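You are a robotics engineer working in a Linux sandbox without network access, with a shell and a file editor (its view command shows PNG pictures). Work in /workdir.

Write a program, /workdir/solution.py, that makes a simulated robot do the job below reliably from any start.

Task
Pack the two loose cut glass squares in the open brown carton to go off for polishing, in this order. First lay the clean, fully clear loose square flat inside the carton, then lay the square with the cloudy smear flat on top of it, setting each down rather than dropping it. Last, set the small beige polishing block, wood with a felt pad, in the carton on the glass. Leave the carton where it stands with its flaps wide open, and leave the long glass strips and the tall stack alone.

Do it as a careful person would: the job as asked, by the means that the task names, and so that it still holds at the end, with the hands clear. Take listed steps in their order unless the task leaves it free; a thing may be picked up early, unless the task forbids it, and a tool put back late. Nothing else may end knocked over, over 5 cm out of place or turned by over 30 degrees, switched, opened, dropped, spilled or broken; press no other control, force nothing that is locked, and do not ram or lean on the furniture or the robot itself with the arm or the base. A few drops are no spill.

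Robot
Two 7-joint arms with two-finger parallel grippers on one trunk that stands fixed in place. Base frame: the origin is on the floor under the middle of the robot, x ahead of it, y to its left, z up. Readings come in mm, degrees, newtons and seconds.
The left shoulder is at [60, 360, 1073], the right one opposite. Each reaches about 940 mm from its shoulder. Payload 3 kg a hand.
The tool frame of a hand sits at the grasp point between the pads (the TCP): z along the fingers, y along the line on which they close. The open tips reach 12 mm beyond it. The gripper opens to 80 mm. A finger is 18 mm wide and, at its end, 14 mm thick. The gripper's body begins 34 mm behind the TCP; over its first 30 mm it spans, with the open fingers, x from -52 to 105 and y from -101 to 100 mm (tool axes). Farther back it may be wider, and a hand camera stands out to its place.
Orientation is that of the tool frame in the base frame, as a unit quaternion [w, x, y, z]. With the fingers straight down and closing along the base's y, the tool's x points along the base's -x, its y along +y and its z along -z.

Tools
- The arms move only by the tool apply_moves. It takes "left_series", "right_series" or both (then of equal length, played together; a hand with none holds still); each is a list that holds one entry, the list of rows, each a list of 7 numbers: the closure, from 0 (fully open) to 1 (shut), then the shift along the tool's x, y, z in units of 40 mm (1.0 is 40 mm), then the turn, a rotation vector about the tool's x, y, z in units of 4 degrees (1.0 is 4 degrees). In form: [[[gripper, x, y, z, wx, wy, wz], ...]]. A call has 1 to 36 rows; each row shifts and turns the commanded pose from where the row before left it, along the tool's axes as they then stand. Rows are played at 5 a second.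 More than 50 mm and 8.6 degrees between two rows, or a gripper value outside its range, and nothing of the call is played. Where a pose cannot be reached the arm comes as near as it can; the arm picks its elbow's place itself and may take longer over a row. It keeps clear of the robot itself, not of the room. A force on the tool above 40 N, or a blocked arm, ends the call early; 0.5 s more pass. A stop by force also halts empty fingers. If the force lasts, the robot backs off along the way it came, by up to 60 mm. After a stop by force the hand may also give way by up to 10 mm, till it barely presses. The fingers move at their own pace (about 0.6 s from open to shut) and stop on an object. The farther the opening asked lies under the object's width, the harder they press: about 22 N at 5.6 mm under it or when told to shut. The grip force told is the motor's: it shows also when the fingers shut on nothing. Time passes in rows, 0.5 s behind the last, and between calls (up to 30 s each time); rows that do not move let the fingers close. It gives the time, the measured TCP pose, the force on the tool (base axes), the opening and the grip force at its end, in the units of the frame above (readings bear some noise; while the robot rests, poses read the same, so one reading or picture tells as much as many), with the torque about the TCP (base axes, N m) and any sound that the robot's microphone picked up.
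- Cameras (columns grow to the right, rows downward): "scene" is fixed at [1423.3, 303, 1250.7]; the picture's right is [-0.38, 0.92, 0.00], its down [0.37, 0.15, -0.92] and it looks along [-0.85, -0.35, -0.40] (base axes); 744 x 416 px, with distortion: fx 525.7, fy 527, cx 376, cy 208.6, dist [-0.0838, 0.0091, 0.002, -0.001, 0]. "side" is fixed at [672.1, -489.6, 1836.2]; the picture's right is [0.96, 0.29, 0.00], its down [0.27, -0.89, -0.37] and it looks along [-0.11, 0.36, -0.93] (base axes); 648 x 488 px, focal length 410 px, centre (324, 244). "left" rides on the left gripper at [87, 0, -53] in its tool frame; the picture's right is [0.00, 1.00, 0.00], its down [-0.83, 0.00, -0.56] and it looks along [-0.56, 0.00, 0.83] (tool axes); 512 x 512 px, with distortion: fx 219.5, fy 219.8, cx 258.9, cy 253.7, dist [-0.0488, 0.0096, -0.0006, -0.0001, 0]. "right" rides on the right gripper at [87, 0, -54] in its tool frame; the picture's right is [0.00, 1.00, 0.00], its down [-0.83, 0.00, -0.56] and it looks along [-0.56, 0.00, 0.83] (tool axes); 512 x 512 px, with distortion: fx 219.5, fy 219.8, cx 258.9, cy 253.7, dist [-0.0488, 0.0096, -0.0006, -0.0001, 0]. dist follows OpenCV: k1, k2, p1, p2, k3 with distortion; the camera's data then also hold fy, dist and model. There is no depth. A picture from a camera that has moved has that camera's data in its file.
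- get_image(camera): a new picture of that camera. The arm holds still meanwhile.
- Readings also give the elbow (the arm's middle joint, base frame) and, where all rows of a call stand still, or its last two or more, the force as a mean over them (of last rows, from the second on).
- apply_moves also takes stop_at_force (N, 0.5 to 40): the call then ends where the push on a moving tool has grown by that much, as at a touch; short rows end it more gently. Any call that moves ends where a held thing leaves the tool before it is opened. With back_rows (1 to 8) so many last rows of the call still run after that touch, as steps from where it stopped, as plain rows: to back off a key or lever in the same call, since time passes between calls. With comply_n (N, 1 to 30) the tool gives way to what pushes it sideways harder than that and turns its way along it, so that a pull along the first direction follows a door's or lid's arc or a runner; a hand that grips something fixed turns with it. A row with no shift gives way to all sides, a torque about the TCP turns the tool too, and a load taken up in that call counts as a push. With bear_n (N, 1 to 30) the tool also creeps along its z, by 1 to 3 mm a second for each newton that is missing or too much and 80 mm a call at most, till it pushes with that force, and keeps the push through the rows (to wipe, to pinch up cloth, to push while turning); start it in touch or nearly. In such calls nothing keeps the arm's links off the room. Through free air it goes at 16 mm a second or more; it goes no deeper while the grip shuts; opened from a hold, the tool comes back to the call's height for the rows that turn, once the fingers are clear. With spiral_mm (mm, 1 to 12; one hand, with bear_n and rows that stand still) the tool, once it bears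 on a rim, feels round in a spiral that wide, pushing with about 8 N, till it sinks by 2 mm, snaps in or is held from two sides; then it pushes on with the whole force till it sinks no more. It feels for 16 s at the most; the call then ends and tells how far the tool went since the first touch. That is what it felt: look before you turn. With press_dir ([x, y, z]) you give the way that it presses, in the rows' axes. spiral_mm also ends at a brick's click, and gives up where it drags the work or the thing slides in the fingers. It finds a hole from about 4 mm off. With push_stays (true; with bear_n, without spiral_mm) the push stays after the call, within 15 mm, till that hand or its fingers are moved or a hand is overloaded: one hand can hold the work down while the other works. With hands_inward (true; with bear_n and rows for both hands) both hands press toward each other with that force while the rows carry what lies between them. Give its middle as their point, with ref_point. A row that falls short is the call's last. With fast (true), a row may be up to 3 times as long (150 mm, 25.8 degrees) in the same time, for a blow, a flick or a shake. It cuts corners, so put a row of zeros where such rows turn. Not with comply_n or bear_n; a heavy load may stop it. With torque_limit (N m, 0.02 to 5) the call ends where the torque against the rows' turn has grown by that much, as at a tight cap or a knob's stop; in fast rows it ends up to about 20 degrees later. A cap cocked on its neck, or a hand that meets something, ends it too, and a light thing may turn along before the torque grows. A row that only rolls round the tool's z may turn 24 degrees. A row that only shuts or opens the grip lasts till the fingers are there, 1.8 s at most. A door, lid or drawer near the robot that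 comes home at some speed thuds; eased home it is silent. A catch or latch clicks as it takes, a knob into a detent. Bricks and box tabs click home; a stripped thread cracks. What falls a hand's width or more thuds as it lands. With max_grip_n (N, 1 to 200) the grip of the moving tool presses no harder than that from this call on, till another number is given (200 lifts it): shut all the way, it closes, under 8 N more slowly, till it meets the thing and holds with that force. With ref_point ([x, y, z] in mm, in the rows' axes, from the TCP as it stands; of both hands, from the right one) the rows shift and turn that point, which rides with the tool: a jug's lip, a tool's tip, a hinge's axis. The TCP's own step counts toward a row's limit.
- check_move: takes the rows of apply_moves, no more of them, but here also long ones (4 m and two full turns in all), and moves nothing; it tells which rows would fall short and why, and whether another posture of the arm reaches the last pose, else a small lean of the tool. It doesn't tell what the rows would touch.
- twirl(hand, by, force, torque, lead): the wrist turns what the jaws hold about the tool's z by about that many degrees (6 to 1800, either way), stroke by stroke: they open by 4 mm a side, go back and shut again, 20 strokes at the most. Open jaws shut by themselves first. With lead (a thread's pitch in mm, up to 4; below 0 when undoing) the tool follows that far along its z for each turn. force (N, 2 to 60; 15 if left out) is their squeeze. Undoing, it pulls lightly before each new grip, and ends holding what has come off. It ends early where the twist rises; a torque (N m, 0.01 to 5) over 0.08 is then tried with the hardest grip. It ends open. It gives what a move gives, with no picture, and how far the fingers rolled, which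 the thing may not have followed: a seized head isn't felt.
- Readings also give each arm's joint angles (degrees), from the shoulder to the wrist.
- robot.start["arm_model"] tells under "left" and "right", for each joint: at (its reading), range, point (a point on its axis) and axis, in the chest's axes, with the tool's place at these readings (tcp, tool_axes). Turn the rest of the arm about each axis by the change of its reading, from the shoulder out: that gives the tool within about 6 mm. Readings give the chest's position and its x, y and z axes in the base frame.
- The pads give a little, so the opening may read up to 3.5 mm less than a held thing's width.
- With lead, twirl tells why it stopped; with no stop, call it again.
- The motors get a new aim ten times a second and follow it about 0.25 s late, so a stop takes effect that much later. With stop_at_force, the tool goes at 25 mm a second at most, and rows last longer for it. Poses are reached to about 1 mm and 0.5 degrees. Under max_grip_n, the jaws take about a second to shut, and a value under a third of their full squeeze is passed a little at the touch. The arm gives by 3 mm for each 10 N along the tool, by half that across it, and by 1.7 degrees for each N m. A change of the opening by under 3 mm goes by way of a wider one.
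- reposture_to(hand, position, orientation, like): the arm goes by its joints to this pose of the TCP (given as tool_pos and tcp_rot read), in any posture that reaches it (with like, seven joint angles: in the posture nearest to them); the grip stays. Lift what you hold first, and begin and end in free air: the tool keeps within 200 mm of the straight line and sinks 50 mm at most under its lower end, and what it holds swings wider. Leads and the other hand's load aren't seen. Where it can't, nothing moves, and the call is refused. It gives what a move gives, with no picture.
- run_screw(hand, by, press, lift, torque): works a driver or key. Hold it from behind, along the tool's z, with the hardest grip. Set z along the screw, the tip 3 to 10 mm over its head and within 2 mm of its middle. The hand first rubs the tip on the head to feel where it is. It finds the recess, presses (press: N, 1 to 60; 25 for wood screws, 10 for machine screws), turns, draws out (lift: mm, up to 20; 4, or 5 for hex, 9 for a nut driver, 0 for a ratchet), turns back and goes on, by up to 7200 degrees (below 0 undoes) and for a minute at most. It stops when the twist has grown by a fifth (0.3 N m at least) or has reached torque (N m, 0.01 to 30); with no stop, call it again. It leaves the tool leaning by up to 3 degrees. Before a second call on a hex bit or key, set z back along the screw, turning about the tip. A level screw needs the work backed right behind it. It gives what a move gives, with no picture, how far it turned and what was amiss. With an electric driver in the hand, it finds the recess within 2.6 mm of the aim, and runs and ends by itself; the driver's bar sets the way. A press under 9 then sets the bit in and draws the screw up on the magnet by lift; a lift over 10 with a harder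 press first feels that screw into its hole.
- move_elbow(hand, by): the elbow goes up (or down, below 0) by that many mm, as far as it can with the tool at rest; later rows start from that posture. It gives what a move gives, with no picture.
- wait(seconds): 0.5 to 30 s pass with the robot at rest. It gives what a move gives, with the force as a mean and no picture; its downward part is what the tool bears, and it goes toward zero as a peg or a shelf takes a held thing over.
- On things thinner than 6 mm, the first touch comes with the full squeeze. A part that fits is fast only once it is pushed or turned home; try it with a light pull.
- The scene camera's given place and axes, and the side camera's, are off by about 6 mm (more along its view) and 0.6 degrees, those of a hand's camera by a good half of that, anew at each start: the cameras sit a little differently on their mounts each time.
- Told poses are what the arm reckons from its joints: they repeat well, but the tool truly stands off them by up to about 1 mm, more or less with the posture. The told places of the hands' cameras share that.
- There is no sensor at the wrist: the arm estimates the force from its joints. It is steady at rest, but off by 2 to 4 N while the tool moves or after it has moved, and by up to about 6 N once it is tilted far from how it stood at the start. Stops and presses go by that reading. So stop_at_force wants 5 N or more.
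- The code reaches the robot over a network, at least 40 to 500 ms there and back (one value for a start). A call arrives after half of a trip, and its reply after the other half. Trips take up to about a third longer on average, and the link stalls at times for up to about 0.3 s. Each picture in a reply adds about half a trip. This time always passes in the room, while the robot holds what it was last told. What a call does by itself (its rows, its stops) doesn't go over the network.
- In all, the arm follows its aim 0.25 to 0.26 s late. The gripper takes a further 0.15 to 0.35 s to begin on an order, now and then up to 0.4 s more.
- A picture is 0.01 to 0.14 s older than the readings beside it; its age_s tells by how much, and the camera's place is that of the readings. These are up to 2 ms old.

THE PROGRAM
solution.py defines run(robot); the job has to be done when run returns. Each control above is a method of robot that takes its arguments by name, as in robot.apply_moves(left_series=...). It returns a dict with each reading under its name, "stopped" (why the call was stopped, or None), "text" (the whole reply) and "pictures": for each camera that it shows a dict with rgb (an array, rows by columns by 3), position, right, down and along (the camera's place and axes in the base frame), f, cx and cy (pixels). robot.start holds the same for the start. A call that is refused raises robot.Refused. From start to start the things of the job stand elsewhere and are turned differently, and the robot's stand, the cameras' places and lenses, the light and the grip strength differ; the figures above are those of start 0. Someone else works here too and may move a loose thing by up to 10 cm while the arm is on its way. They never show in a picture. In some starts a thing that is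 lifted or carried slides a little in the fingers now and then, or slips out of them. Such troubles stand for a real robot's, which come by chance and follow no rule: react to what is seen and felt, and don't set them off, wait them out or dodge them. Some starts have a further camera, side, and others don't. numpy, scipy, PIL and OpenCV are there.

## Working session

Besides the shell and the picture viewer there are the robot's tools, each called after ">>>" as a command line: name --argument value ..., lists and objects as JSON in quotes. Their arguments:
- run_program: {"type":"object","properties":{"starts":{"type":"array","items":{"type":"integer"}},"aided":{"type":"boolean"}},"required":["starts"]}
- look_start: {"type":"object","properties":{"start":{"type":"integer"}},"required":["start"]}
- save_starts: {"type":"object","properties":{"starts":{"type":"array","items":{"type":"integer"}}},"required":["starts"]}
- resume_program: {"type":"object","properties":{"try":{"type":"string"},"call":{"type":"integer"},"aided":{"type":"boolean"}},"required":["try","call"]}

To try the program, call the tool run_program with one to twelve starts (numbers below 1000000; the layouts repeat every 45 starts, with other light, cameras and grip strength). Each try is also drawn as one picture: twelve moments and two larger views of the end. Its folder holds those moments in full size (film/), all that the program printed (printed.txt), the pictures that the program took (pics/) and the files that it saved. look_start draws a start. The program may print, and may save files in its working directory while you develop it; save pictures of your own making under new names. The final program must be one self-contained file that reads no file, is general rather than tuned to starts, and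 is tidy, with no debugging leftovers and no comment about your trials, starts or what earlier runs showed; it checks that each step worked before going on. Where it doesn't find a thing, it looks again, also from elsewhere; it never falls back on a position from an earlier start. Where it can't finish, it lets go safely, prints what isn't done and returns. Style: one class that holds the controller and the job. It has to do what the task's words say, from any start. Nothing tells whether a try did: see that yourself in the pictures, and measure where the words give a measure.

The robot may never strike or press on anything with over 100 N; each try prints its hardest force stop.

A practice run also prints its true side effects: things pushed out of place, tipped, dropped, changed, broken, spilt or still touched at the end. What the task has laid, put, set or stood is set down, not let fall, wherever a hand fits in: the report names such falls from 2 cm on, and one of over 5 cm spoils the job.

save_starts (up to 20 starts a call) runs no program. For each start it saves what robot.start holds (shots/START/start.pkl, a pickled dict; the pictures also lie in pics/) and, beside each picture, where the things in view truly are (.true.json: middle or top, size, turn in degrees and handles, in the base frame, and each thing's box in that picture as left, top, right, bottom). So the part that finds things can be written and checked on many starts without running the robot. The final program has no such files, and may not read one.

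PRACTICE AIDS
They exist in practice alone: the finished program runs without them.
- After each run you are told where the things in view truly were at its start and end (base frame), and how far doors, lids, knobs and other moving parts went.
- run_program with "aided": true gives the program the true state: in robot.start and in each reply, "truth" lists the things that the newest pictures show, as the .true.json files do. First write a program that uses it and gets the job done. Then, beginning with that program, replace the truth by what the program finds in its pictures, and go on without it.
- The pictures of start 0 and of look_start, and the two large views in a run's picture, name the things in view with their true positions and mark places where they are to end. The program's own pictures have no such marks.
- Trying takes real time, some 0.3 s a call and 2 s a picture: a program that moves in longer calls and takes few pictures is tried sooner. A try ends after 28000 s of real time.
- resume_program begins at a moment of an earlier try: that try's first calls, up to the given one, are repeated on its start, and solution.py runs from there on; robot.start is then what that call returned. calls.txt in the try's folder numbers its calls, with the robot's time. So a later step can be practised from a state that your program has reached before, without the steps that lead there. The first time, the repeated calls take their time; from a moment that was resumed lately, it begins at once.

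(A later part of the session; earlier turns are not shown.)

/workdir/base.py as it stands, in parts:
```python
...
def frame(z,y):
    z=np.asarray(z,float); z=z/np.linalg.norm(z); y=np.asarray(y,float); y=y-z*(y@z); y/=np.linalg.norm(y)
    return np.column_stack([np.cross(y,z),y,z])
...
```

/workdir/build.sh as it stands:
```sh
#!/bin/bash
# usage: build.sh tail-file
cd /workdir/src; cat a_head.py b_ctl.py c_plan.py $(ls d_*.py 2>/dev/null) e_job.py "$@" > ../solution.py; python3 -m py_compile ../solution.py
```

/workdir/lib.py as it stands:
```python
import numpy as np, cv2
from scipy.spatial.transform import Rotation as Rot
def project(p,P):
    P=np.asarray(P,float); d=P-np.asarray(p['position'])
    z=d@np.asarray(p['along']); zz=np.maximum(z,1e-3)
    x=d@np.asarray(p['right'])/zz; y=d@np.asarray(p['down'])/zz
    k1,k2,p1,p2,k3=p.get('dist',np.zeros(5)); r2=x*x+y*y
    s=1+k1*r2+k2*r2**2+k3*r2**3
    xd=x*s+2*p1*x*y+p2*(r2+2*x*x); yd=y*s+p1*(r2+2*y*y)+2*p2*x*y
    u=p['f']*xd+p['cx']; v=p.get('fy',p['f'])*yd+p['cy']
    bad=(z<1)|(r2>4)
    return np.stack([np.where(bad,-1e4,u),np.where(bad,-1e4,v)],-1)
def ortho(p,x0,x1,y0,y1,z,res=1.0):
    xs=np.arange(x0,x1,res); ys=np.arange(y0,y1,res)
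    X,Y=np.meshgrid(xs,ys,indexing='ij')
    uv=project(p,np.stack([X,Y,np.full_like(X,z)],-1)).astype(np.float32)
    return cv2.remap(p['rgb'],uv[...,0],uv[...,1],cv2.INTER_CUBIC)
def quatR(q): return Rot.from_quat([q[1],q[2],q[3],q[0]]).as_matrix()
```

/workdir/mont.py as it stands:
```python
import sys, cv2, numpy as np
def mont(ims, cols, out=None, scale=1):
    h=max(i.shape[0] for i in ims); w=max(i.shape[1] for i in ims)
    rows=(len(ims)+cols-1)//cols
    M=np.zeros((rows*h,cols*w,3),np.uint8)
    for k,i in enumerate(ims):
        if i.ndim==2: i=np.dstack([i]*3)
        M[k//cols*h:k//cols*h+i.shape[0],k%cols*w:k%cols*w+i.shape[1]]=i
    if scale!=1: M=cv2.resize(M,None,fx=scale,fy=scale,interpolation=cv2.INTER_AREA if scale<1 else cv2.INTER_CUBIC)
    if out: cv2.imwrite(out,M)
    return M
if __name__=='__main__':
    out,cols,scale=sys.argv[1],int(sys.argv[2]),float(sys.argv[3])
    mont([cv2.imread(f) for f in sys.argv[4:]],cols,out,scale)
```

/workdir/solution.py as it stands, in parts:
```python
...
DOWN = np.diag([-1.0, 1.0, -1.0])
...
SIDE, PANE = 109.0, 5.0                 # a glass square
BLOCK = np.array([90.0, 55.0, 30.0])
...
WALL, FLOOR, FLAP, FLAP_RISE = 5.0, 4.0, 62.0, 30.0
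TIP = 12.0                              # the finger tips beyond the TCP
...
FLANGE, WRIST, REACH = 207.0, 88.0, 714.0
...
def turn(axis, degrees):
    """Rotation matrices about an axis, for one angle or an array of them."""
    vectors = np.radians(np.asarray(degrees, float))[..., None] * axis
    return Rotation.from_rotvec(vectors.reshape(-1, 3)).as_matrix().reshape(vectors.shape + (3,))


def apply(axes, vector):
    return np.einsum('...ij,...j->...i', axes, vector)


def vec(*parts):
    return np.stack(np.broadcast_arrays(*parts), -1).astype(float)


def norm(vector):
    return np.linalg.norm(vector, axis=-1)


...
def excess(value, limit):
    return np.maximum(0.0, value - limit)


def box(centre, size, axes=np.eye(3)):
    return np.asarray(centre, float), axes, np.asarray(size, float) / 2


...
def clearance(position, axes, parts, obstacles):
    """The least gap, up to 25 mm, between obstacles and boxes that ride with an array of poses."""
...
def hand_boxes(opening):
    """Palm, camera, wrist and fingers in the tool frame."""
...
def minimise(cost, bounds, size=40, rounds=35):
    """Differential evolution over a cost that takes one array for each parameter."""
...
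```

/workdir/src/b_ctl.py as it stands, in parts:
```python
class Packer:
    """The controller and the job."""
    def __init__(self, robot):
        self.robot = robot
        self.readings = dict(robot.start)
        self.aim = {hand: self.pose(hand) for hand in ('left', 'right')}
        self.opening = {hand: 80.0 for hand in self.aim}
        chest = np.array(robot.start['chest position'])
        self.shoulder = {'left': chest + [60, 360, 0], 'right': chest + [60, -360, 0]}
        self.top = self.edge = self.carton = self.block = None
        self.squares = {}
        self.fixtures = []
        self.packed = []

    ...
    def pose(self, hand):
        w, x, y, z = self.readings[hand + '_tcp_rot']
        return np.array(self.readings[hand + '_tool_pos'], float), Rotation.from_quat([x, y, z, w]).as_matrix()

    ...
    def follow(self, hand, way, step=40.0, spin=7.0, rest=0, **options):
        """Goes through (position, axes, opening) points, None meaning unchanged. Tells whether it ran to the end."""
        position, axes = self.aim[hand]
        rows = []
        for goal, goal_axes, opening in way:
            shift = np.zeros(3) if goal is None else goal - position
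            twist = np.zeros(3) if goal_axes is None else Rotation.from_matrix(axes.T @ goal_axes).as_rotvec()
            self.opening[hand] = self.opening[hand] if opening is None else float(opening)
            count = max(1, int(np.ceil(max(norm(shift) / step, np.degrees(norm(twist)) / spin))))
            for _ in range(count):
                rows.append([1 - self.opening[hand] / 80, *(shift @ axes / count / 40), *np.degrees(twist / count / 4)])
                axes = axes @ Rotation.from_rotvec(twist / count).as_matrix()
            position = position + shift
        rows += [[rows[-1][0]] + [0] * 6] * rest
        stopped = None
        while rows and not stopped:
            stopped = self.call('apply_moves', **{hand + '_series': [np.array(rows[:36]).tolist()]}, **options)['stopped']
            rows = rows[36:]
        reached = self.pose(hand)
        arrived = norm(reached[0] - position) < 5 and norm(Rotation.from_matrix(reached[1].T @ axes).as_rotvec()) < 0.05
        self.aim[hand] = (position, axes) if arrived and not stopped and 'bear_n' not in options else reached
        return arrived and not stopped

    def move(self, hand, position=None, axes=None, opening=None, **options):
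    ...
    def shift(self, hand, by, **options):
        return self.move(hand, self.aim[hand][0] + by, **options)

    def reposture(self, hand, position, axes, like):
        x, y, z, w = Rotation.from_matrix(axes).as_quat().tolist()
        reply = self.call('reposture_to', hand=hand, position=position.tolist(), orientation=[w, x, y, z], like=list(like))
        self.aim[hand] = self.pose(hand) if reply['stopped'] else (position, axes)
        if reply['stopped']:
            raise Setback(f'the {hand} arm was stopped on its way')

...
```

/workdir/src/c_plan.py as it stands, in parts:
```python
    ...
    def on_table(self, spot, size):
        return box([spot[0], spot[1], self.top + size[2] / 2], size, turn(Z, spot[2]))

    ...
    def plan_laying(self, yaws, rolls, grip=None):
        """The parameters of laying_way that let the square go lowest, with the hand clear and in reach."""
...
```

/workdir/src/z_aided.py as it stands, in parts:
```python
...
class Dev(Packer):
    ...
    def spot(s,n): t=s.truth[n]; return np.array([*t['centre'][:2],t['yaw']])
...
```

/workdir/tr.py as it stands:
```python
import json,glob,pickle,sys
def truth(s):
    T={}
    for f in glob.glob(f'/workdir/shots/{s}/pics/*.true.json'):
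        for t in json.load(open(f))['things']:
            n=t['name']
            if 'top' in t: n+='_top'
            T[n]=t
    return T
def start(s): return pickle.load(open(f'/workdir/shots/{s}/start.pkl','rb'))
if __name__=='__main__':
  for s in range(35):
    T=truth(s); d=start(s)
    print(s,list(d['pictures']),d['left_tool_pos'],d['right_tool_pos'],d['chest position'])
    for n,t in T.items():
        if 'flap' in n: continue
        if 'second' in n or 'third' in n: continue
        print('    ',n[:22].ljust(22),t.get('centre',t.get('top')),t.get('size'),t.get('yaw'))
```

>>> run_program --starts '[8,26,30,14]' --aided true

```text
start 8: the program ran to its end; ended at 133 s after 57 calls; force stops 0; side effects: none; picture: runs/011_start8/film.png
truly, at the start (base frame, mm): single glass square middle [581.0, -121.0, 802.0], turned 83.0 degrees; small carton top [664.0, 236.0, 804.0], turned 101.0 degrees; smeared glass square middle [573.0, -466.0, 802.0], turned 127.0 degrees; felt polishing block middle [779.0, 520.0, 815.0], turned -164.0 degrees; carton back flap middle [569.0, 218.0, 886.0], turned to 150.0 degrees (shut 0.0, open 150.0); first square of the left glass strip middle [756.0, -338.0, 802.0], turned -90.0 degrees; small carton middle [664.0, 236.0, 835.0], turned 101.0 degrees; carton front flap middle [759.0, 254.0, 886.0], turned to 150.0 degrees (shut 0.0, open 150.0); first square of the middle glass strip middle [756.0, -448.0, 802.0], turned -90.0 degrees; second square of the left glass strip middle [865.0, -338.0, 802.0], turned -90.0 degrees; second square of the single glass strip middle [611.0, 1.0, 802.0], turned -91.0 degrees; third square of the single glass strip middle [720.0, -1.0, 802.0], turned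 -91.0 degrees; first square of the single glass strip middle [502.0, 3.0, 802.0], turned -91.0 degrees; second square of the middle glass strip middle [865.0, -447.0, 802.0], turned -90.0 degrees; fourth square of the single glass strip middle [829.0, -2.0, 802.0], turned -91.0 degrees
truly, at the end (base frame, mm): single glass square middle [661.0, 253.0, 806.0], turned -169.0 degrees; small carton top [664.0, 237.0, 804.0], turned 101.0 degrees; smeared glass square middle [662.0, 252.0, 811.0], turned -79.0 degrees; felt polishing block middle [779.0, 520.0, 815.0], turned -164.0 degrees; carton back flap middle [569.0, 219.0, 886.0], turned to 150.0 degrees (shut 0.0, open 150.0); carton front flap middle [758.0, 256.0, 886.0], turned to 150.0 degrees (shut 0.0, open 150.0); small carton middle [664.0, 237.0, 835.0], turned 101.0 degrees; first square of the middle glass strip middle [756.0, -448.0, 802.0], turned -90.0 degrees; first square of the right glass strip middle [757.0, -558.0, 802.0], turned -90.0 degrees; first square of the left glass strip middle [756.0, -338.0, 802.0], turned -90.0 degrees; second square of the single glass strip middle [611.0, 1.0, 802.0], turned -91.0 degrees; third square of the single glass strip middle [720.0, -1.0, 802.0], turned -91.0 degrees; first square of the single glass strip middle [502.0, 3.0, 802.0], turned -91.0 degrees; first square of the short glass strip middle [774.0, -701.0, 802.0], turned -91.0 degrees; second square of the middle glass strip middle [865.0, -447.0, 802.0], turned -90.0 degrees; fourth square of the single glass strip middle [829.0, -2.0, 802.0], turned -91.0 degrees
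truly, parts that move: carton back flap turns from 0 (shut) to 150 (open) degrees: 150 at the start, 150 to 150 on the way, 150 at the end; carton front flap turns from 0 (shut) to 150 (open) degrees: 150 at the start, 150 to 150 on the way, 150 at the end
22.  87.  39.] st 638 
{'yaw': 101.0, 'roll': 0.0, 'lean': -0.1, 'offset': 0.2, 'steep': 67.9, 'slope': 63.5, 'last': 24.8, 'opening': 45.5, 'short': 0.0, 'bite': 3.0}
square smeared [ 573. -466.  127.] expected [ 573. -466.  127.]
   SHORT right [ 487.1 -282.3  847.4] [ 484.6 -280.9  842.2] [8.5, 7.8, 1.9, 150.4, -0.8, 21.8, 11.3]
square smeared [ 479. -289.  167.] expected [ 475.3 -280.   170.1]
carry   t 102 err [-0.1  0.1  0.1] inhand [-1.1 -0.3 52.8] tilt 0 [814.0, 820.0] carton [0. 0. 0.] op 4.7 F [ 0.8 -1.8 -4.2] q [  66.   56.    7.   93. -121.   78.   60.] st 587 
carry   t 104 err [ 0.2 -0.   1.1] inhand [-1.1  0.1 52.4] tilt 20 [820.0, 863.0] carton [0. 0. 0.] op 4.7 F [-0.2 -1.3 -2.8] q [  57.   46.   13.   96. -111.   58.   48.] st 570 
carry   t 106 err [-0.4  0.2 -0.3] inhand [-0.7  0.  52. ] tilt 56 [835.0, 929.0] carton [0. 0. 0.] op 4.7 F [-1.6 -1.4 -2.1] q [ 37.  47.  28.  81. -65.  45.  -6.] st 626 
carry   t 109 err [-0.6 -0.4  0.2] inhand [-0.7 -0.1 51.9] tilt 56 [923.0, 1017.0] carton [0. 0. 0.] op 4.7 F [-1.9 -2.3 -1.9] q [ 35.  29.  22.  91. -46.  75.  27.] st 602 
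carry   t 113 err [-0.3  0.   0.6] inhand [-0.5  0.3 52.8] tilt 56 [923.0, 1017.0] carton [0. 0. 0.] op 4.7 F [-1.4 -0.3 -1.5] q [ 16.  24.   7.  95. -31.  84.  44.] st 591 
carry   t 114 err [-1.1 -0.4  0.7] inhand [-0.8 -0.  53.2] tilt 56 [888.0, 982.0] carton [0. 0. 0.] op 4.7 F [-2.3  0.5 -1.4] q [ 14.  29.   9.  92. -33.  82.  45.] st 602 
inside  t 117 err [-0.5  0.   1.1] inhand [-0.5 -0.1 52.2] tilt 68 [815.0, 918.0] carton [0. 0. 0.] op 4.7 F [-1.4 -0.1  0. ] q [  7.  26.   9. 105. -27.  62.  42.] st 555 
stood   t 120 err [-0.5 -0.3  1. ] inhand [-1.   0.1 52.1] tilt 68 [809.0, 912.0] carton [0. 0. 0.] op 4.7 F [-1.1 -1.   0.7] q [  6.  26.   8. 106. -27.  61.  42.] st 551 
opened  t 121 err [-0.7 -0.6  0.6] inhand [ -1.6 -10.6  50.9] tilt 57 [809.0, 903.0] carton [0. 0. 0.] op 44.6 F [-1.2 -0.6  0.3] q [  6.  27.   8. 106. -28.  61.  42.] st 550 
low     t 127 err [-0.  -0.5  0.6] inhand [-0.3 13.9 50.9] tilt 25 [809.0, 859.0] carton [0. 0. 0.] op 44.6 F [-0.9  0.9  0.6] q [ 12.  34.   8.  99. -30.  64.  47.] st 577 
off     t 129 err [-0.3 -0.9  0.5] inhand [-1.3 -1.5 78.8] tilt 0 [809.0, 814.0] carton [0. 0. 0.] op 44.6 F [-1.8  0.5 -1. ] q [ 12.  34.   8.  98. -30.  66.  47.] st 580 
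out     t 132 err [-0.4 -0.5  0.9] inhand [ -1.  -33.  221.7] tilt 0 [809.0, 814.0] carton [0. 0. 0.] op 44.6 F [-0.6 -0.5 -2. ] q [ 15.  27.  10.  87. -26.  83.  42.] st 619

start 26: the program crashed; ended at 0 s after 1 calls; force stops 0; side effects: none; picture: runs/011_start26/film.png
truly, at the start (base frame, mm): single glass square middle [787.0, -167.0, 802.0], turned 117.0 degrees; small carton top [946.0, 251.0, 804.0], turned -109.0 degrees; smeared glass square middle [587.0, -360.0, 802.0], turned 92.0 degrees; felt polishing block middle [788.0, 291.0, 815.0], turned 128.0 degrees; first square of the single glass strip middle [552.0, 3.0, 802.0], turned -91.0 degrees; carton front flap middle [855.0, 283.0, 886.0], turned to 150.0 degrees (shut 0.0, open 150.0); second square of the single glass strip middle [661.0, 1.0, 802.0], turned -91.0 degrees; first square of the left glass strip middle [806.0, -338.0, 802.0], turned -90.0 degrees
truly, at the end (base frame, mm): single glass square middle [787.0, -167.0, 802.0], turned 117.0 degrees; small carton top [946.0, 251.0, 804.0], turned -109.0 degrees; smeared glass square middle [587.0, -360.0, 802.0], turned 92.0 degrees; felt polishing block middle [788.0, 291.0, 815.0], turned 128.0 degrees; first square of the single glass strip middle [552.0, 3.0, 802.0], turned -91.0 degrees; carton front flap middle [855.0, 283.0, 886.0], turned to 150.0 degrees (shut 0.0, open 150.0); second square of the single glass strip middle [661.0, 1.0, 802.0], turned -91.0 degrees; first square of the left glass strip middle [806.0, -338.0, 802.0], turned -90.0 degrees
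truly, parts that move: carton front flap turns from 0 (shut) to 150 (open) degrees: 150 at the start, 150 to 150 on the way, 150 at the end
Traceback (most recent call last):
  File "solution.py", line 476, in run
    def run(robot): Dev(robot).run()
                    ~~~~~~~~~~~~~~^^
  File "solution.py", line 434, in run
    self.survey()
    ~~~~~~~~~~~^^
  File "solution.py", line 465, in survey
    s.block=s.spot('felt polishing block'); s.carton=s.spot('small carton')
                                                     ~~~~~~^^^^^^^^^^^^^^^^
  File "solution.py", line 461, in spot
    def spot(s,n): t=s.truth[n]; return np.array([*t['centre'][:2],t['yaw']])
                     ~~~~~~~^^^
KeyError: 'small carton'

start 30: the program ran to its end; ended at 114 s after 57 calls; force stops 0; side effects: none; picture: runs/011_start30/film.png
truly, at the start (base frame, mm): single glass square middle [625.0, -215.0, 802.0], turned 132.0 degrees; small carton top [949.0, 108.0, 804.0], turned 32.0 degrees; smeared glass square middle [610.0, -465.0, 802.0], turned 62.0 degrees; felt polishing block middle [865.0, 409.0, 815.0], turned -40.0 degrees; first square of the single glass strip middle [552.0, -47.0, 802.0], turned -91.0 degrees; carton back flap middle [898.0, 189.0, 886.0], turned to 150.0 degrees (shut 0.0, open 150.0); second square of the single glass strip middle [661.0, -49.0, 802.0], turned -91.0 degrees; first square of the left glass strip middle [806.0, -388.0, 802.0], turned -90.0 degrees; third square of the single glass strip middle [770.0, -51.0, 802.0], turned -91.0 degrees; first square of the middle glass strip middle [806.0, -498.0, 802.0], turned -90.0 degrees; small carton middle [949.0, 108.0, 835.0], turned 32.0 degrees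; fourth square of the single glass strip middle [879.0, -52.0, 802.0], turned -91.0 degrees; second square of the left glass strip middle [915.0, -388.0, 802.0], turned -90.0 degrees
truly, at the end (base frame, mm): single glass square middle [963.0, 115.0, 806.0], turned 122.0 degrees; small carton top [949.0, 108.0, 804.0], turned 32.0 degrees; smeared glass square middle [962.0, 118.0, 811.0], turned 122.0 degrees; felt polishing block middle [865.0, 409.0, 815.0], turned -40.0 degrees; first square of the middle glass strip middle [806.0, -498.0, 802.0], turned -90.0 degrees; first square of the left glass strip middle [806.0, -388.0, 802.0], turned -90.0 degrees; carton back flap middle [898.0, 190.0, 886.0], turned to 150.0 degrees (shut 0.0, open 150.0); first square of the right glass strip middle [807.0, -608.0, 802.0], turned -90.0 degrees; second square of the single glass strip middle [661.0, -49.0, 802.0], turned -91.0 degrees; first square of the single glass strip middle [552.0, -47.0, 802.0], turned -91.0 degrees; third square of the single glass strip middle [770.0, -51.0, 802.0], turned -91.0 degrees; second square of the middle glass strip middle [915.0, -497.0, 802.0], turned -90.0 degrees; second square of the left glass strip middle [915.0, -388.0, 802.0], turned -90.0 degrees; second square of the right glass strip middle [916.0, -607.0, 802.0], turned -90.0 degrees; small carton middle [949.0, 108.0, 835.0], turned 32.0 degrees; first square of the short glass strip middle [824.0, -751.0, 802.0], turned -91.0 degrees
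truly, parts that move: carton back flap turns from 0 (shut) to 150 (open) degrees: 150 at the start, 150 to 150 on the way, 150 at the end; carton front flap turns from 0 (shut) to 150 (open) degrees: 150 at the start, 150 to 150 on the way, 150 at the end
847.4] [ 536.9 -280.1  842.5] [11.8, 13.8, -2.2, 140.8, 1.0, 25.4, 8.6]
square smeared [ 526. -286.   90.] expected [ 527.3 -280.    92.2]
carry   t 87 err [-0.1  0.2  0.2] inhand [17.   0.6 56.6] tilt 0 [814.0, 820.0] carton [0. 0. 0.] op 4.7 F [ 4.3 -0.1 -3.6] q [  57.   57.   12.   94. -128.   79. -120.] st 586 
carry   t 88 err [-1.  -0.   0.5] inhand [17.7  0.5 56.7] tilt 20 [820.0, 862.0] carton [0. 0. 0.] op 4.7 F [ 3.2 -1.5 -2.6] q [  48.   47.   18.   96. -118.   57. -128.] st 570 
   SHORT left [ 564.5 -353.6  904. ] [ 513.9 -315.8  884.2] [64.8, 85.9, 20.0, 18.6, -80.9, 87.0, -159.0]
carry   t 90 err [0. 0. 0.] inhand [18.3  0.5 56.4] tilt 30 [828.0, 888.0] carton [0. 0. 0.] op 4.7 F [ 2.5  0.2 -2.5] q [  65.   86.   20.   19.  -81.   87. -159.] st 717 
   SHORT left [ 555.5 -115.6  991.5] [ 513.9 -316.2  885. ] [64.9, 86.0, 19.9, 18.5, -81.0, 87.1, -159.0]
carry   t 91 err [0. 0. 0.] inhand [18.2  0.1 57.3] tilt 30 [829.0, 889.0] carton [0. 0. 0.] op 4.7 F [ 2.4 -0.6 -1.9] q [  65.   86.   20.   18.  -81.   87. -159.] st 716 
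carry   t 96 err [-1.9  1.3 -0.2] inhand [17.4 -0.2 56.8] tilt 39 [922.0, 995.0] carton [0. 0. 0.] op 4.7 F [ 1.9 -0.4 -1.4] q [   9.   48.   14.   72.  -76.   36. -173.] st 649 
carry   t 98 err [-2.   2.9 -0.4] inhand [17.3  0.4 57.2] tilt 39 [888.0, 960.0] carton [0. 0. 0.] op 4.7 F [ 1.7 -1.4 -0.9] q [  11.   55.   13.   65.  -76.   35. -174.] st 668 
inside  t 100 err [-2.2  1.8 -0.7] inhand [17.   0.6 57.3] tilt 51 [813.0, 901.0] carton [0. 0. 0.] op 4.7 F [ 2.2 -1.2 -1. ] q [   7.   70.   22.   46.  -61.   39. -194.] st 706 
stood   t 102 err [-1.7  1.8  0.1] inhand [18.4 -0.2 57. ] tilt 51 [809.0, 896.0] carton [0. 0. 0.] op 4.7 F [ 1.4 -1.3  0.1] q [   8.   73.   22.   41.  -60.   40. -196.] st 711 
opened  t 103 err [-1.5  2.3 -0.9] inhand [18.   3.  58.5] tilt 43 [809.0, 887.0] carton [0. 0. 0.] op 25.7 F [ 2.7 -1.1  0.2] q [   7.   74.   22.   40.  -60.   40. -197.] st 713 
low     t 107 err [-1.7  2.3 -1.1] inhand [ 19.4 -15.1  59.8] tilt 27 [809.0, 863.0] carton [0. 0. 0.] op 25.7 F [ 2.1 -0.6  0.1] q [   6.   72.   24.   46.  -58.   40. -197.] st 708 
off     t 109 err [-1.4  2.7 -1. ] inhand [17.6  3.2 87.7] tilt 0 [809.0, 814.0] carton [0. 0. 0.] op 25.7 F [ 3.3 -1.7 -0.9] q [   5.   69.   24.   50.  -58.   40. -196.] st 702 
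out     t 112 err [-0.8  1.9 -0.4] inhand [  4.6  42.3 224.9] tilt 0 [809.0, 814.0] carton [0. 0. 0.] op 25.7 F [ 2.3 -1.6 -0.7] q [  -1.   48.   30.   70.  -57.   44. -193.] st 664

start 14: the program crashed; ended at 0 s after 1 calls; force stops 0; side effects: none; picture: runs/011_start14/film.png
truly, at the start (base frame, mm): single glass square middle [730.0, -138.0, 802.0], turned -86.0 degrees; small carton top [966.0, 296.0, 804.0], turned -18.0 degrees; smeared glass square middle [675.0, -409.0, 802.0], turned -149.0 degrees; felt polishing block middle [885.0, 452.0, 815.0], turned 59.0 degrees; first square of the single glass strip middle [553.0, 53.0, 802.0], turned -91.0 degrees; second square of the single glass strip middle [661.0, 51.0, 802.0], turned -91.0 degrees; first square of the left glass strip middle [806.0, -288.0, 802.0], turned -90.0 degrees
truly, at the end (base frame, mm): single glass square middle [730.0, -138.0, 802.0], turned -86.0 degrees; small carton top [966.0, 296.0, 804.0], turned -18.0 degrees; smeared glass square middle [675.0, -409.0, 802.0], turned -149.0 degrees; felt polishing block middle [885.0, 452.0, 815.0], turned 59.0 degrees; first square of the single glass strip middle [553.0, 53.0, 802.0], turned -91.0 degrees; second square of the single glass strip middle [661.0, 51.0, 802.0], turned -91.0 degrees; first square of the left glass strip middle [806.0, -288.0, 802.0], turned -90.0 degrees
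Traceback (most recent call last):
  File "solution.py", line 476, in run
    def run(robot): Dev(robot).run()
                    ~~~~~~~~~~~~~~^^
  File "solution.py", line 434, in run
    self.survey()
    ~~~~~~~~~~~^^
  File "solution.py", line 465, in survey
    s.block=s.spot('felt polishing block'); s.carton=s.spot('small carton')
                                                     ~~~~~~^^^^^^^^^^^^^^^^
  File "solution.py", line 461, in spot
    def spot(s,n): t=s.truth[n]; return np.array([*t['centre'][:2],t['yaw']])
                     ~~~~~~~^^^
KeyError: 'small carton'
```

View /workdir/runs/011_start30/film.png

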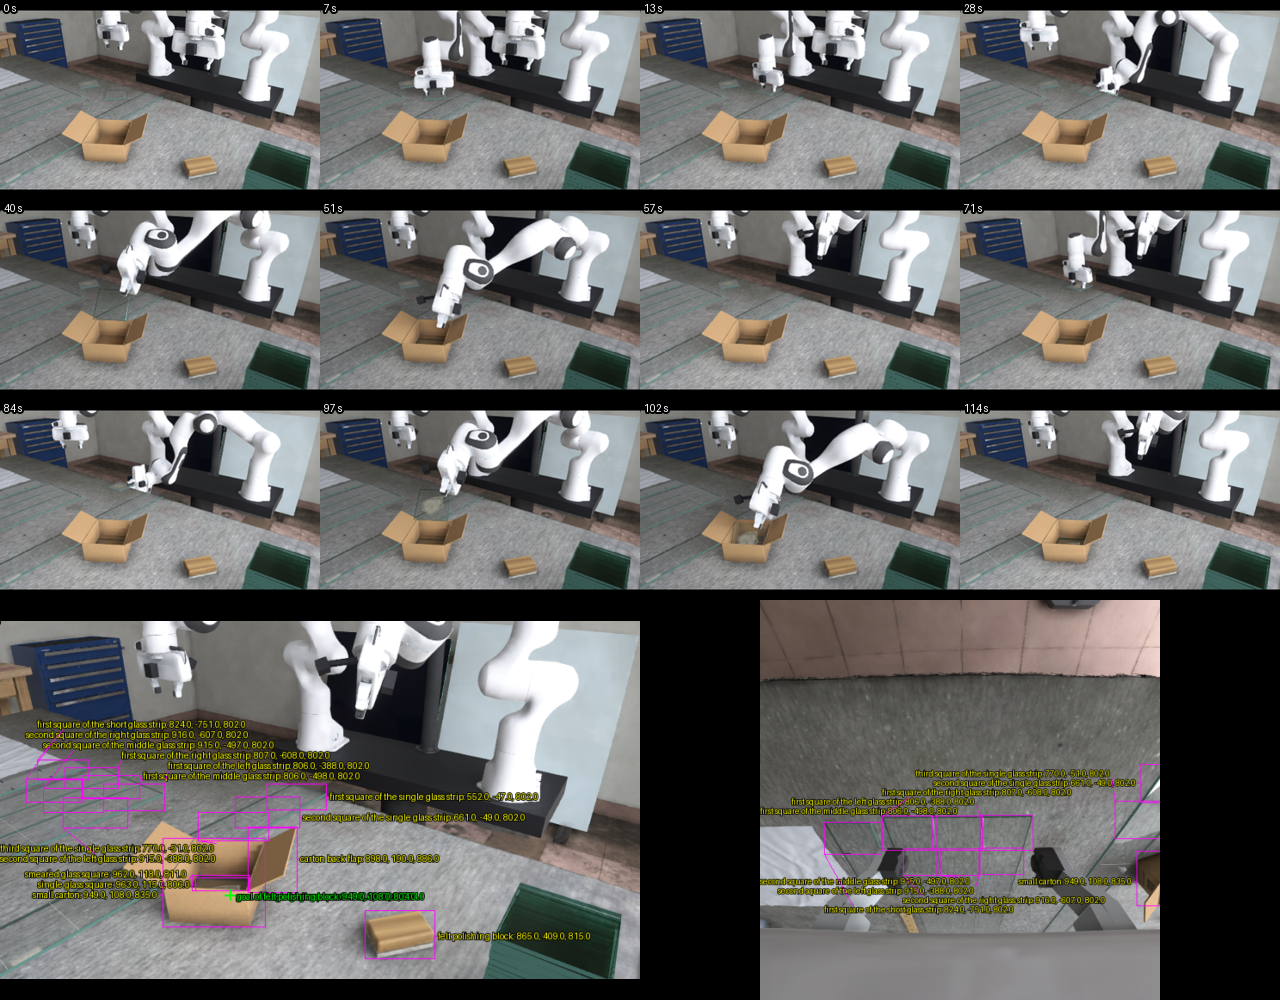

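```bash
cd /workdir && python3 - <<'E'
import pickle,cv2,numpy as np
from mont import mont
from lib import *
ims=[]
for s,n in [('009_start0','C1'),('009_start0','B0'),('010_start3','B0'),('010_start14','B0'),('010_start20','B0'),('010_start26','C0'),('010_start28','B0'),('010_start33','C0')]:
    p=pickle.load(open(f'runs/{s}/{n}.pkl','rb'))
    u,v=project(p,p['truth']['felt polishing block']['centre'])
    im=cv2.getRectSubPix(p['rgb'],(140,140),(float(u),float(v)))
    ims.append(cv2.resize(im[...,::-1],None,fx=2.5,fy=2.5,interpolation=cv2.INTER_CUBIC))
mont(ims,4,'v/a.png')
E
```

```text
(no output)
```

View /workdir/v/a.png

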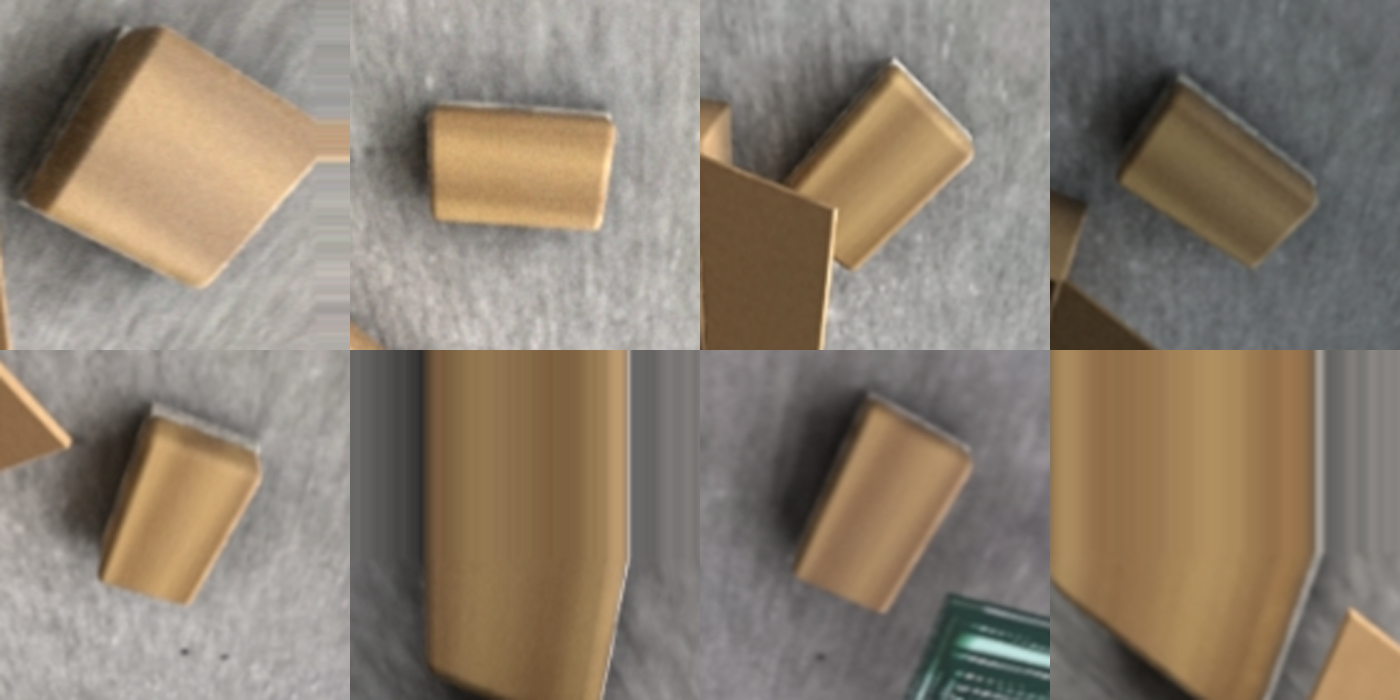

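```bash
cd /workdir && python3 - <<'E'
import re
p='src/b_ctl.py'; s=open(p).read()
s=s.replace("""        self.aim = {hand: self.pose(hand) for hand in ('left', 'right')}
        self.opening = {hand: 80.0 for hand in self.aim}
""","""        self.opening = {'left': 80.0, 'right': 80.0}
""")
s=s.replace("position, axes = self.aim[hand]\n        rows = []","position, axes = self.pose(hand)\n        rows = []")
s=s.replace("""        reached = self.pose(hand)
        arrived = norm(reached[0] - position) < 5 and norm(Rotation.from_matrix(reached[1].T @ axes).as_rotvec()) < 0.05
        self.aim[hand] = (position, axes) if arrived and not stopped and 'bear_n' not in options else reached
        return arrived and not stopped
""","""        reached, attitude = self.pose(hand)
        return not stopped and norm(reached - position) < 8 and Rotation.from_matrix(attitude.T @ axes).magnitude() < 0.06
""")
s=s.replace("self.aim[hand][0] + by","self.pose(hand)[0] + by")
s=s.replace("        self.aim[hand] = self.pose(hand) if reply['stopped'] else (position, axes)\n","")
open(p,'w').write(s)
p='src/c_plan.py'; s=open(p).read()
s+='''    def carrying_way(self, stations, load, opening):
        """Hand poses through stations of a held thing's pose, each raised as far as it takes to stay clear.

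        A station is (x, y, z, yaw, pitch); load is the thing's box in the tool frame.
        """
        offset, attitude, _ = load
        steps = [np.linspace(a, b, int(max(norm((b - a)[:3]) / 25, norm((b - a)[3:]) / 6)) + 2)[1:]
                 for a, b in zip(stations, stations[1:])]
        steps = np.concatenate(steps)
        axes = turn(Z, steps[:, 3]) @ turn(Y, steps[:, 4]) @ attitude.T
        position = steps[:, :3] - axes @ offset
        rises = np.arange(0, 200, 10.0)
        room = clearance(position[:, None] + rises[:, None] * Z, np.repeat(axes[:, None], len(rises), 1),
                         hand_boxes(opening) + [load], self.obstacles(with_block=load[2][0] != BLOCK[0] / 2))
        needed = np.where(room < 16, rises + 10, 0).max(-1)
        index = np.arange(len(steps))
        rise = (needed - 20 * excess(np.abs(index - index[:, None]), 1)).max(-1)
        return position + rise[:, None] * Z, axes

    def block_grip(self, along, depth, pitch):
        """The hand's pose in the block's frame."""
        return vec(along, 0, BLOCK[2] / 2 - depth), turn(Y, pitch) @ DOWN

    def picking_way(self, spot, grip, end):
        """Hand poses from the grip on the block upward; end (0 or 180) tells which way round it is taken."""
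        axes = turn(Z, spot[..., 2] + end)
        position = vec(spot[..., 0], spot[..., 1], self.top + BLOCK[2] / 2) + apply(axes, grip[0])
        position = position[..., None, :] + np.array([0, 30, 60, 100])[:, None] * Z
        return position, np.broadcast_to((axes @ grip[1])[..., None, :, :], position.shape + (3,))

    def picking_cost(self, spot, grip, end):
        position, axes = self.picking_way(spot, grip, end)
        obstacles = self.obstacles(with_block=False)
        room = clearance(position, axes, hand_boxes(78), obstacles).min(-1)
        column = clearance(vec(spot[..., 0], spot[..., 1], self.top + 70)[..., None, :], turn(Z, spot[..., 2])[..., None, :, :],
                           [box([0, 0, 0], [BLOCK[0], BLOCK[1], 100])], obstacles)[..., 0]
        stretch, last_joint = self.stretch('left', position[..., :2, :], axes[..., :2, :, :])
        return (3 * excess(7, np.minimum(room, column)) + 3 * excess(stretch.max(-1), REACH - 4)
                + 0.1 * excess(np.abs(last_joint[..., 0] + 45), 120))

    def setting_way(self, along, depth, pitch, ahead, aside, yaw, tip, rock, back_x, back_y):
        """Hand poses from the block touching the glass upward, the block's poses there, and how far it then settles."""
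        carton = turn(Z, self.carton[2] + self.end)
        attitude = carton @ turn(Z, yaw) @ turn(Y, tip) @ turn(X, rock)
        height = np.abs(attitude[..., 2, :]) @ BLOCK / 2
        centre = np.r_[self.carton[:2], self.top + FLOOR + 2 * PANE] + apply(carton, vec(ahead, aside, height))
        centre = centre[..., None, :] + np.array([0, 0.3, 0.6, 1])[:, None] * vec(back_x, back_y, 80)[..., None, :]
        attitude = np.broadcast_to(attitude[..., None, :, :], centre.shape + (3,))
        offset, axes = self.block_grip(along, depth, pitch)
        return (centre + apply(attitude, offset[..., None, :]), attitude @ axes[..., None, :, :],
                centre, attitude, height - BLOCK[2] / 2)

    def plan_setting(self, spot=None, grip=None):
        """The parameters of setting_way that leave the block least to settle. With spot, it must be pickable there."""
        obstacles = self.obstacles(with_block=False) + [self.on_table(self.carton, [140, 124, FLOOR + 2 * PANE])]

        def cost(*values):
            along, depth, pitch, ahead, aside, _, _, rock, back_x, back_y = values
            position, axes, centre, attitude, settle = self.setting_way(*values)
            room = np.minimum(clearance(position, axes, hand_boxes(BLOCK[1] + 9), obstacles),
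                              clearance(centre, attitude, [box([0, 0, 0], BLOCK)], obstacles[1:-1]) - 1.5).min(-1)
            stretch, last_joint = self.stretch('left', position, axes)
            offset, grip_axes = self.block_grip(along, depth, pitch)
            palm = clearance(offset, grip_axes, hand_boxes(0)[:5], [box([0, 0, 0], BLOCK)])
            total = (settle + 5 * excess(3, np.minimum(room, palm)) + 3 * excess(stretch.max(-1), REACH)
                     + 0.03 * excess(stretch.max(-1), 690) + 0.6 * excess(5, depth) + 0.03 * np.abs(pitch)
                     + 0.05 * np.abs(along) + 0.2 * np.abs(rock) + 0.03 * np.hypot(ahead - 8, aside)
                     + 0.02 * np.hypot(back_x, back_y) + 0.02 * excess(np.abs(last_joint[:, 0] + 45), 100))
            if spot is not None:
                total += np.minimum(*(self.picking_cost(np.tile(spot, (len(along), 1)), (offset, grip_axes), end)
                                      for end in (0, 180)))
            return total

        held = [(-32, 32), (1, 9), (-50, 50)] if grip is None else [(value, value) for value in grip]
        rest = [(-30, 30), (-12, 12), (-50, 20), (-40, 40)]
        return min((minimise(cost, held + [(-18, 30), (-25, 25), (yaw - 50, yaw + 50)] + rest, 50, 50)
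                    for yaw in (0, 90, 180, 270)), key=lambda entry: entry[0])

    def plan_block_slide(self, grip):
        """Two hand poses between which the finger tips draw the block to where it can be picked with this grip."""
        obstacles = self.obstacles(with_block=False)
        t = np.linspace(0, 1, 6)[:, None]

        def way(along, yaw, pitch, shift_x, shift_y):
            axes = turn(Z, yaw) @ turn(Y, pitch) @ DOWN
            shifts = t * vec(shift_x, shift_y, 0)[..., None, :]
            contact = np.r_[self.block[:2], self.top + BLOCK[2]] + apply(turn(Z, self.block[2]), vec(along, 0, 0))
            position = contact - TIP * axes[..., 2] - 9 * axes[..., 0] * -np.sign(axes[..., 2:, 0])
            return position[..., None, :] + shifts, np.broadcast_to(axes[..., None, :, :], shifts.shape + (3,)), shifts

        def cost(along, yaw, pitch, shift_x, shift_y):
            position, axes, shifts = way(along, yaw, pitch, shift_x, shift_y)
            position = np.concatenate([position, position[:, :1] + 50 * Z], 1)
            axes = np.concatenate([axes, axes[:, :1]], 1)
            room = clearance(position, axes, hand_boxes(10), obstacles).min(-1)
            centre, attitude, _ = self.on_table(self.block, BLOCK)
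            lane = clearance(centre + shifts, np.broadcast_to(attitude, shifts.shape + (3,)), [box([0, 0, 0], BLOCK)], obstacles[1:])
            stretch, last_joint = self.stretch('left', position, axes)
            goal = self.block + vec(shift_x, shift_y, 0)
            picking = np.minimum(*(self.picking_cost(self.block + k * (goal - self.block), grip, end)
                                   for k in (0.8,) for end in (0, 180)))
            return (picking + 3 * excess(8, room) + 3 * excess(np.minimum(20, lane[:, :1] + 3 * np.arange(6)), lane).max(-1)
                    + 3 * excess(stretch.max(-1), REACH - 4) + excess(self.edge + 80, goal[:, 0]) + 0.03 * norm(shifts[:, -1])
                    + 0.05 * np.abs(pitch) + 0.1 * np.abs(along) + 0.02 * excess(np.abs(last_joint[:, 0] + 45), 80))

        value, found = minimise(cost, [(-25, 25), (-180, 180), (-45, 45), (-260, 120), (-200, 200)], 60, 50)
        position, axes, _ = way(*found)
        return value, position[0], position[-1], axes[0], found

'''
open(p,'w').write(s)
E
./build.sh z_aided.py; cat > t2.py <<'E'
from solution import *
import pickle,time,sys
from tr import start
class Rb: start=start(0)
for l in pickle.load(open('layouts.pkl','rb'))[int(sys.argv[1])::2]:
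    P=Packer(Rb); P.top=800.; P.edge=round((l['sp'][0]-52)/50)*50.; ys=l['sp'][1]
    P.carton=np.r_[l['c'],l['cy']]; P.block=np.r_[l['b'],l['by']]
    P.fixtures=[box([P.edge+425,ys+662,888],[120,120,178]),box([P.edge+350,ys-6,802.5],[710,125,5]),box([P.edge+600,ys-450,802.5],[700,330,5])]
    pl=P.plan_laying([l['cy'],l['cy']+180],(0,)); P.end=pl['yaw']-l['cy']
    t=time.time(); f,x=P.plan_setting(); t1=time.time(); f2,x2=P.plan_setting(P.block); t2=time.time()
    p,R,c,A,settle=P.setting_way(*x); st,q=P.stretch('left',p,R)
    out='%2d f %.1f direct %.1f settle %.1f st %.0f q %.0f'%(l['s'],f,f2,settle,st.max(),q[0])+' '+str(x)+' %.0fs %.0fs'%(t1-t,t2-t1)
    if f2>f+3:
        r=P.plan_block_slide(P.block_grip(*x[:3])); out+=' SLIDE %.1f %s'%(r[0],r[-1])
    print(out,flush=True)
E
(OMP_NUM_THREADS=1 python3 t2.py 0 > /tmp/o0 2>&1 & OMP_NUM_THREADS=1 python3 t2.py 1 > /tmp/o1 2>&1; wait); sort -n /tmp/o0 /tmp/o1
```

```text
 0 f 6.6 direct 7.8 settle 1.3 st 711 q -201 [  4.6   1.1  12.6  -3.4   0.8 107.2  -1.6  -0.  -13.7  -1.9] 2s 3s
 1 f 3.1 direct 3.2 settle 0.2 st 708 q -116 [  4.6   2.7   5.9   0.1  -6.7 262.4  -0.3   0.1  -8.5   9. ] 2s 3s
 2 f 2.3 direct 4.4 settle 0.1 st 505 q -135 [ 11.6   2.8   5.4   5.4  -2.4 256.8  -0.1   0.   -1.   -0.1] 2s 3s
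 3 f 12.2 direct 136.7 settle 8.1 st 714 q -120 [-10.    2.9   7.4 -10.2  -0.7 234.    8.6   3.3  -8.4  -4.4] 1s 3s SLIDE 5.4 [-13.   87.4  23.6 -28.6  59.3]
 4 f 2.4 direct 2.4 settle 0.1 st 687 q -118 [  4.1   2.3   6.3   2.1  -4.7 265.7  -0.   -0.1  -2.1   5.9] 2s 3s
 5 f 2.5 direct 2.6 settle 0.1 st 469 q -26 [  5.9   2.3   5.8   6.6  -4.5 268.2   0.   -0.1   0.5  10.2] 2s 3s
 6 f 2.5 direct 3.8 settle 0.1 st 547 q -94 [  9.5   2.6   5.4  -1.6  -4.4 270.6  -0.1   0.   -0.5   1.3] 2s 3s
 7 f 2.3 direct 7.5 settle 0.1 st 565 q -107 [  2.1   2.2   7.    3.5  -3.6 269.2  -0.1  -0.   -0.9   1.6] 2s 3s SLIDE 1.5 [  0.  -98.1  -0.   25.6  43.7]
 8 f 2.4 direct 2.4 settle 0.2 st 556 q 26 [  5.1   2.8   5.1   4.9  -7.5 274.8   0.2  -0.   -8.8  -7. ] 2s 3s
 9 f 11.0 direct 14.0 settle 5.9 st 713 q 111 [ -9.9   2.4  11.4  -8.9   2.4 110.2   7.7  -0.1  -8.9 -11.2] 1s 3s SLIDE 0.0 [ -0.  -31.7  -0.    0.    0. ]
10 f 2.3 direct 2.1 settle 0.1 st 518 q 5 [ 10.7   2.8   5.    3.8  -2.4 270.3   0.1   0.1  -4.2  -0. ] 2s 3s
11 f 16.6 direct 13.1 settle 13.3 st 709 q -152 [-26.    5.   18.9  -3.7  -1.7 248.6  18.   -0.2  -9.3  15.6] 1s 3s
12 f 3.7 direct 3.8 settle 0.4 st 692 q 111 [10.   3.2  5.6 -2.   4.8 95.  -0.4 -0.1 -0.7  2.3] 2s 3s
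13 f 2.3 direct 2.5 settle 0.2 st 625 q -51 [  5.7   2.7   5.8   1.2  -6.1 271.3  -0.2   0.    1.7  -2.4] 2s 3s
14 f 22.0 direct 87.6 settle 16.8 st 714 q 7 [-31.6   4.7 -44.5  -9.8  12.4  20.2  20.8  -3.9  -2.1   1.3] 2s 4s SLIDE 88.0 [ -0.  -22.6 -17.8 -14.2  12.4]
15 f 2.6 direct 2.7 settle 0.1 st 566 q -14 [  8.1   2.3   6.6   7.1  -1.3 255.7  -0.1  -0.   -6.2  -5.1] 2s 3s
16 f 2.5 direct 2.5 settle 0.0 st 675 q -93 [ 12.    2.5   5.9   6.2   1.  269.8  -0.    0.   -3.8  -6.5] 2s 3s
17 f 3.7 direct 3.7 settle 0.1 st 697 q 111 [ 6.9  2.4  5.8  3.8  3.3 88.2 -0.1 -0.  -1.5 -1.9] 2s 3s
18 f 2.5 direct 2.8 settle 0.2 st 607 q -9 [  7.3   2.7   5.9   4.3  -3.9 260.8  -0.2   0.1  -9.7   4.1] 2s 3s
19 f 2.3 direct 21.3 settle 0.1 st 680 q -81 [  5.    2.6   5.    7.   -8.7 268.2   0.1   0.1  -0.5  -1.1] 2s 4s SLIDE 0.8 [  0.2 -71.7   0.5 -21.5   4.3]
20 f 7.8 direct 117.9 settle 2.7 st 712 q -201 [ -0.5   1.1  10.2  -4.7   0.7 109.8   3.1  -0.5  -8.9   2.4] 2s 3s SLIDE 65.8 [ -25.   -41.5  -45.  -191.6   98. ]
21 f 14.3 direct 14.7 settle 8.6 st 714 q -190 [-21.1   2.1  18.  -13.5   0.7 117.   11.3  -0.3  -0.8   3.9] 1s 3s
22 f 2.8 direct 5.2 settle 0.4 st 577 q -47 [ 10.6   2.9   6.2   1.8   0.2 266.6  -0.5  -0.1  -3.7   5.1] 2s 4s
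23 f 18.7 direct 21.8 settle 13.7 st 710 q -12 [-31.7   3.4 -30.   -5.3 -13.5 -21.5  17.8   1.4  -5.1   1.5] 1s 3s SLIDE 0.3 [-0.  10.6 -6.1  0.1  0. ]
24 f 2.4 direct 3.2 settle 0.1 st 695 q -64 [  7.    2.6   5.5   9.8  -4.8 256.7   0.1   0.   -3.7   4.2] 2s 3s
25 f 2.1 direct 4.1 settle 0.0 st 460 q -146 [ 9.5  3.2  4.5  2.3  6.9 90.2 -0.   0.  -1.4 -1.1] 2s 3s
26 f 18.1 direct 82.4 settle 8.0 st 700 q -14 [-32.    1.4 -31.3  -9.6  10.4 270.1  10.4  -0.2  -8.  -15.1] 2s 4s SLIDE 2.2 [ -0.7 -19.1 -24.5 -30.2   5.3]
27 f 2.2 direct 2.6 settle 0.0 st 666 q 50 [ 6.3  2.8  5.3 -0.5  7.2 88.6 -0.   0.  -2.5  3.4] 2s 3s
28 f 9.3 direct 11.8 settle 5.6 st 713 q -131 [  2.    2.4  21.7  -3.7  -0.9 265.3  -7.1  -0.3 -13.    3.2] 2s 3s
29 f 2.5 direct 2.4 settle 0.1 st 596 q -29 [  2.9   2.    7.    4.8  -2.8 279.7  -0.1   0.1   0.5  -2.8] 2s 3s
30 f 39.2 direct 53.8 settle 18.6 st 714 q -50 [-32.    1.9 -49.4  -6.4  10.9 277.1  18.7  11.6 -11.7   1.3] 1s 3s SLIDE 105.4 [-1.9  3.6  0.1 -0.  -0.6]
31 f 2.3 direct 70.1 settle 0.1 st 440 q -97 [ 11.4   2.8   5.7   6.4  -0.7 265.5  -0.1   0.   -1.   -1.6] 2s 3s SLIDE 2.4 [  0.1  46.3  -9.1 -51.3 -37.2]
32 f 2.2 direct 107.9 settle 0.0 st 611 q -18 [  4.9   2.4   6.1   7.2  -4.7 257.   -0.   -0.1   0.    1.2] 2s 4s SLIDE 101.8 [  24.9  176.    23.   -51.  -200. ]
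33 f 23.0 direct 38.6 settle 18.1 st 712 q 26 [-31.9   8.1 -48.  -16.4  -9.8  89.5  25.7  -0.1 -19.6  -8. ] 1s 3s SLIDE 116.7 [  0.1   9.3 -16.3  -0.4   0. ]
34 f 4.2 direct 74.7 settle 0.1 st 708 q 111 [-0.4  2.1  7.  -2.9  4.8 90.8 -0.1 -0.1  0.3 -4.6] 2s 3s SLIDE 1.4 [ -0.1   2.9  -9.1 -29.5  -4.4]
```

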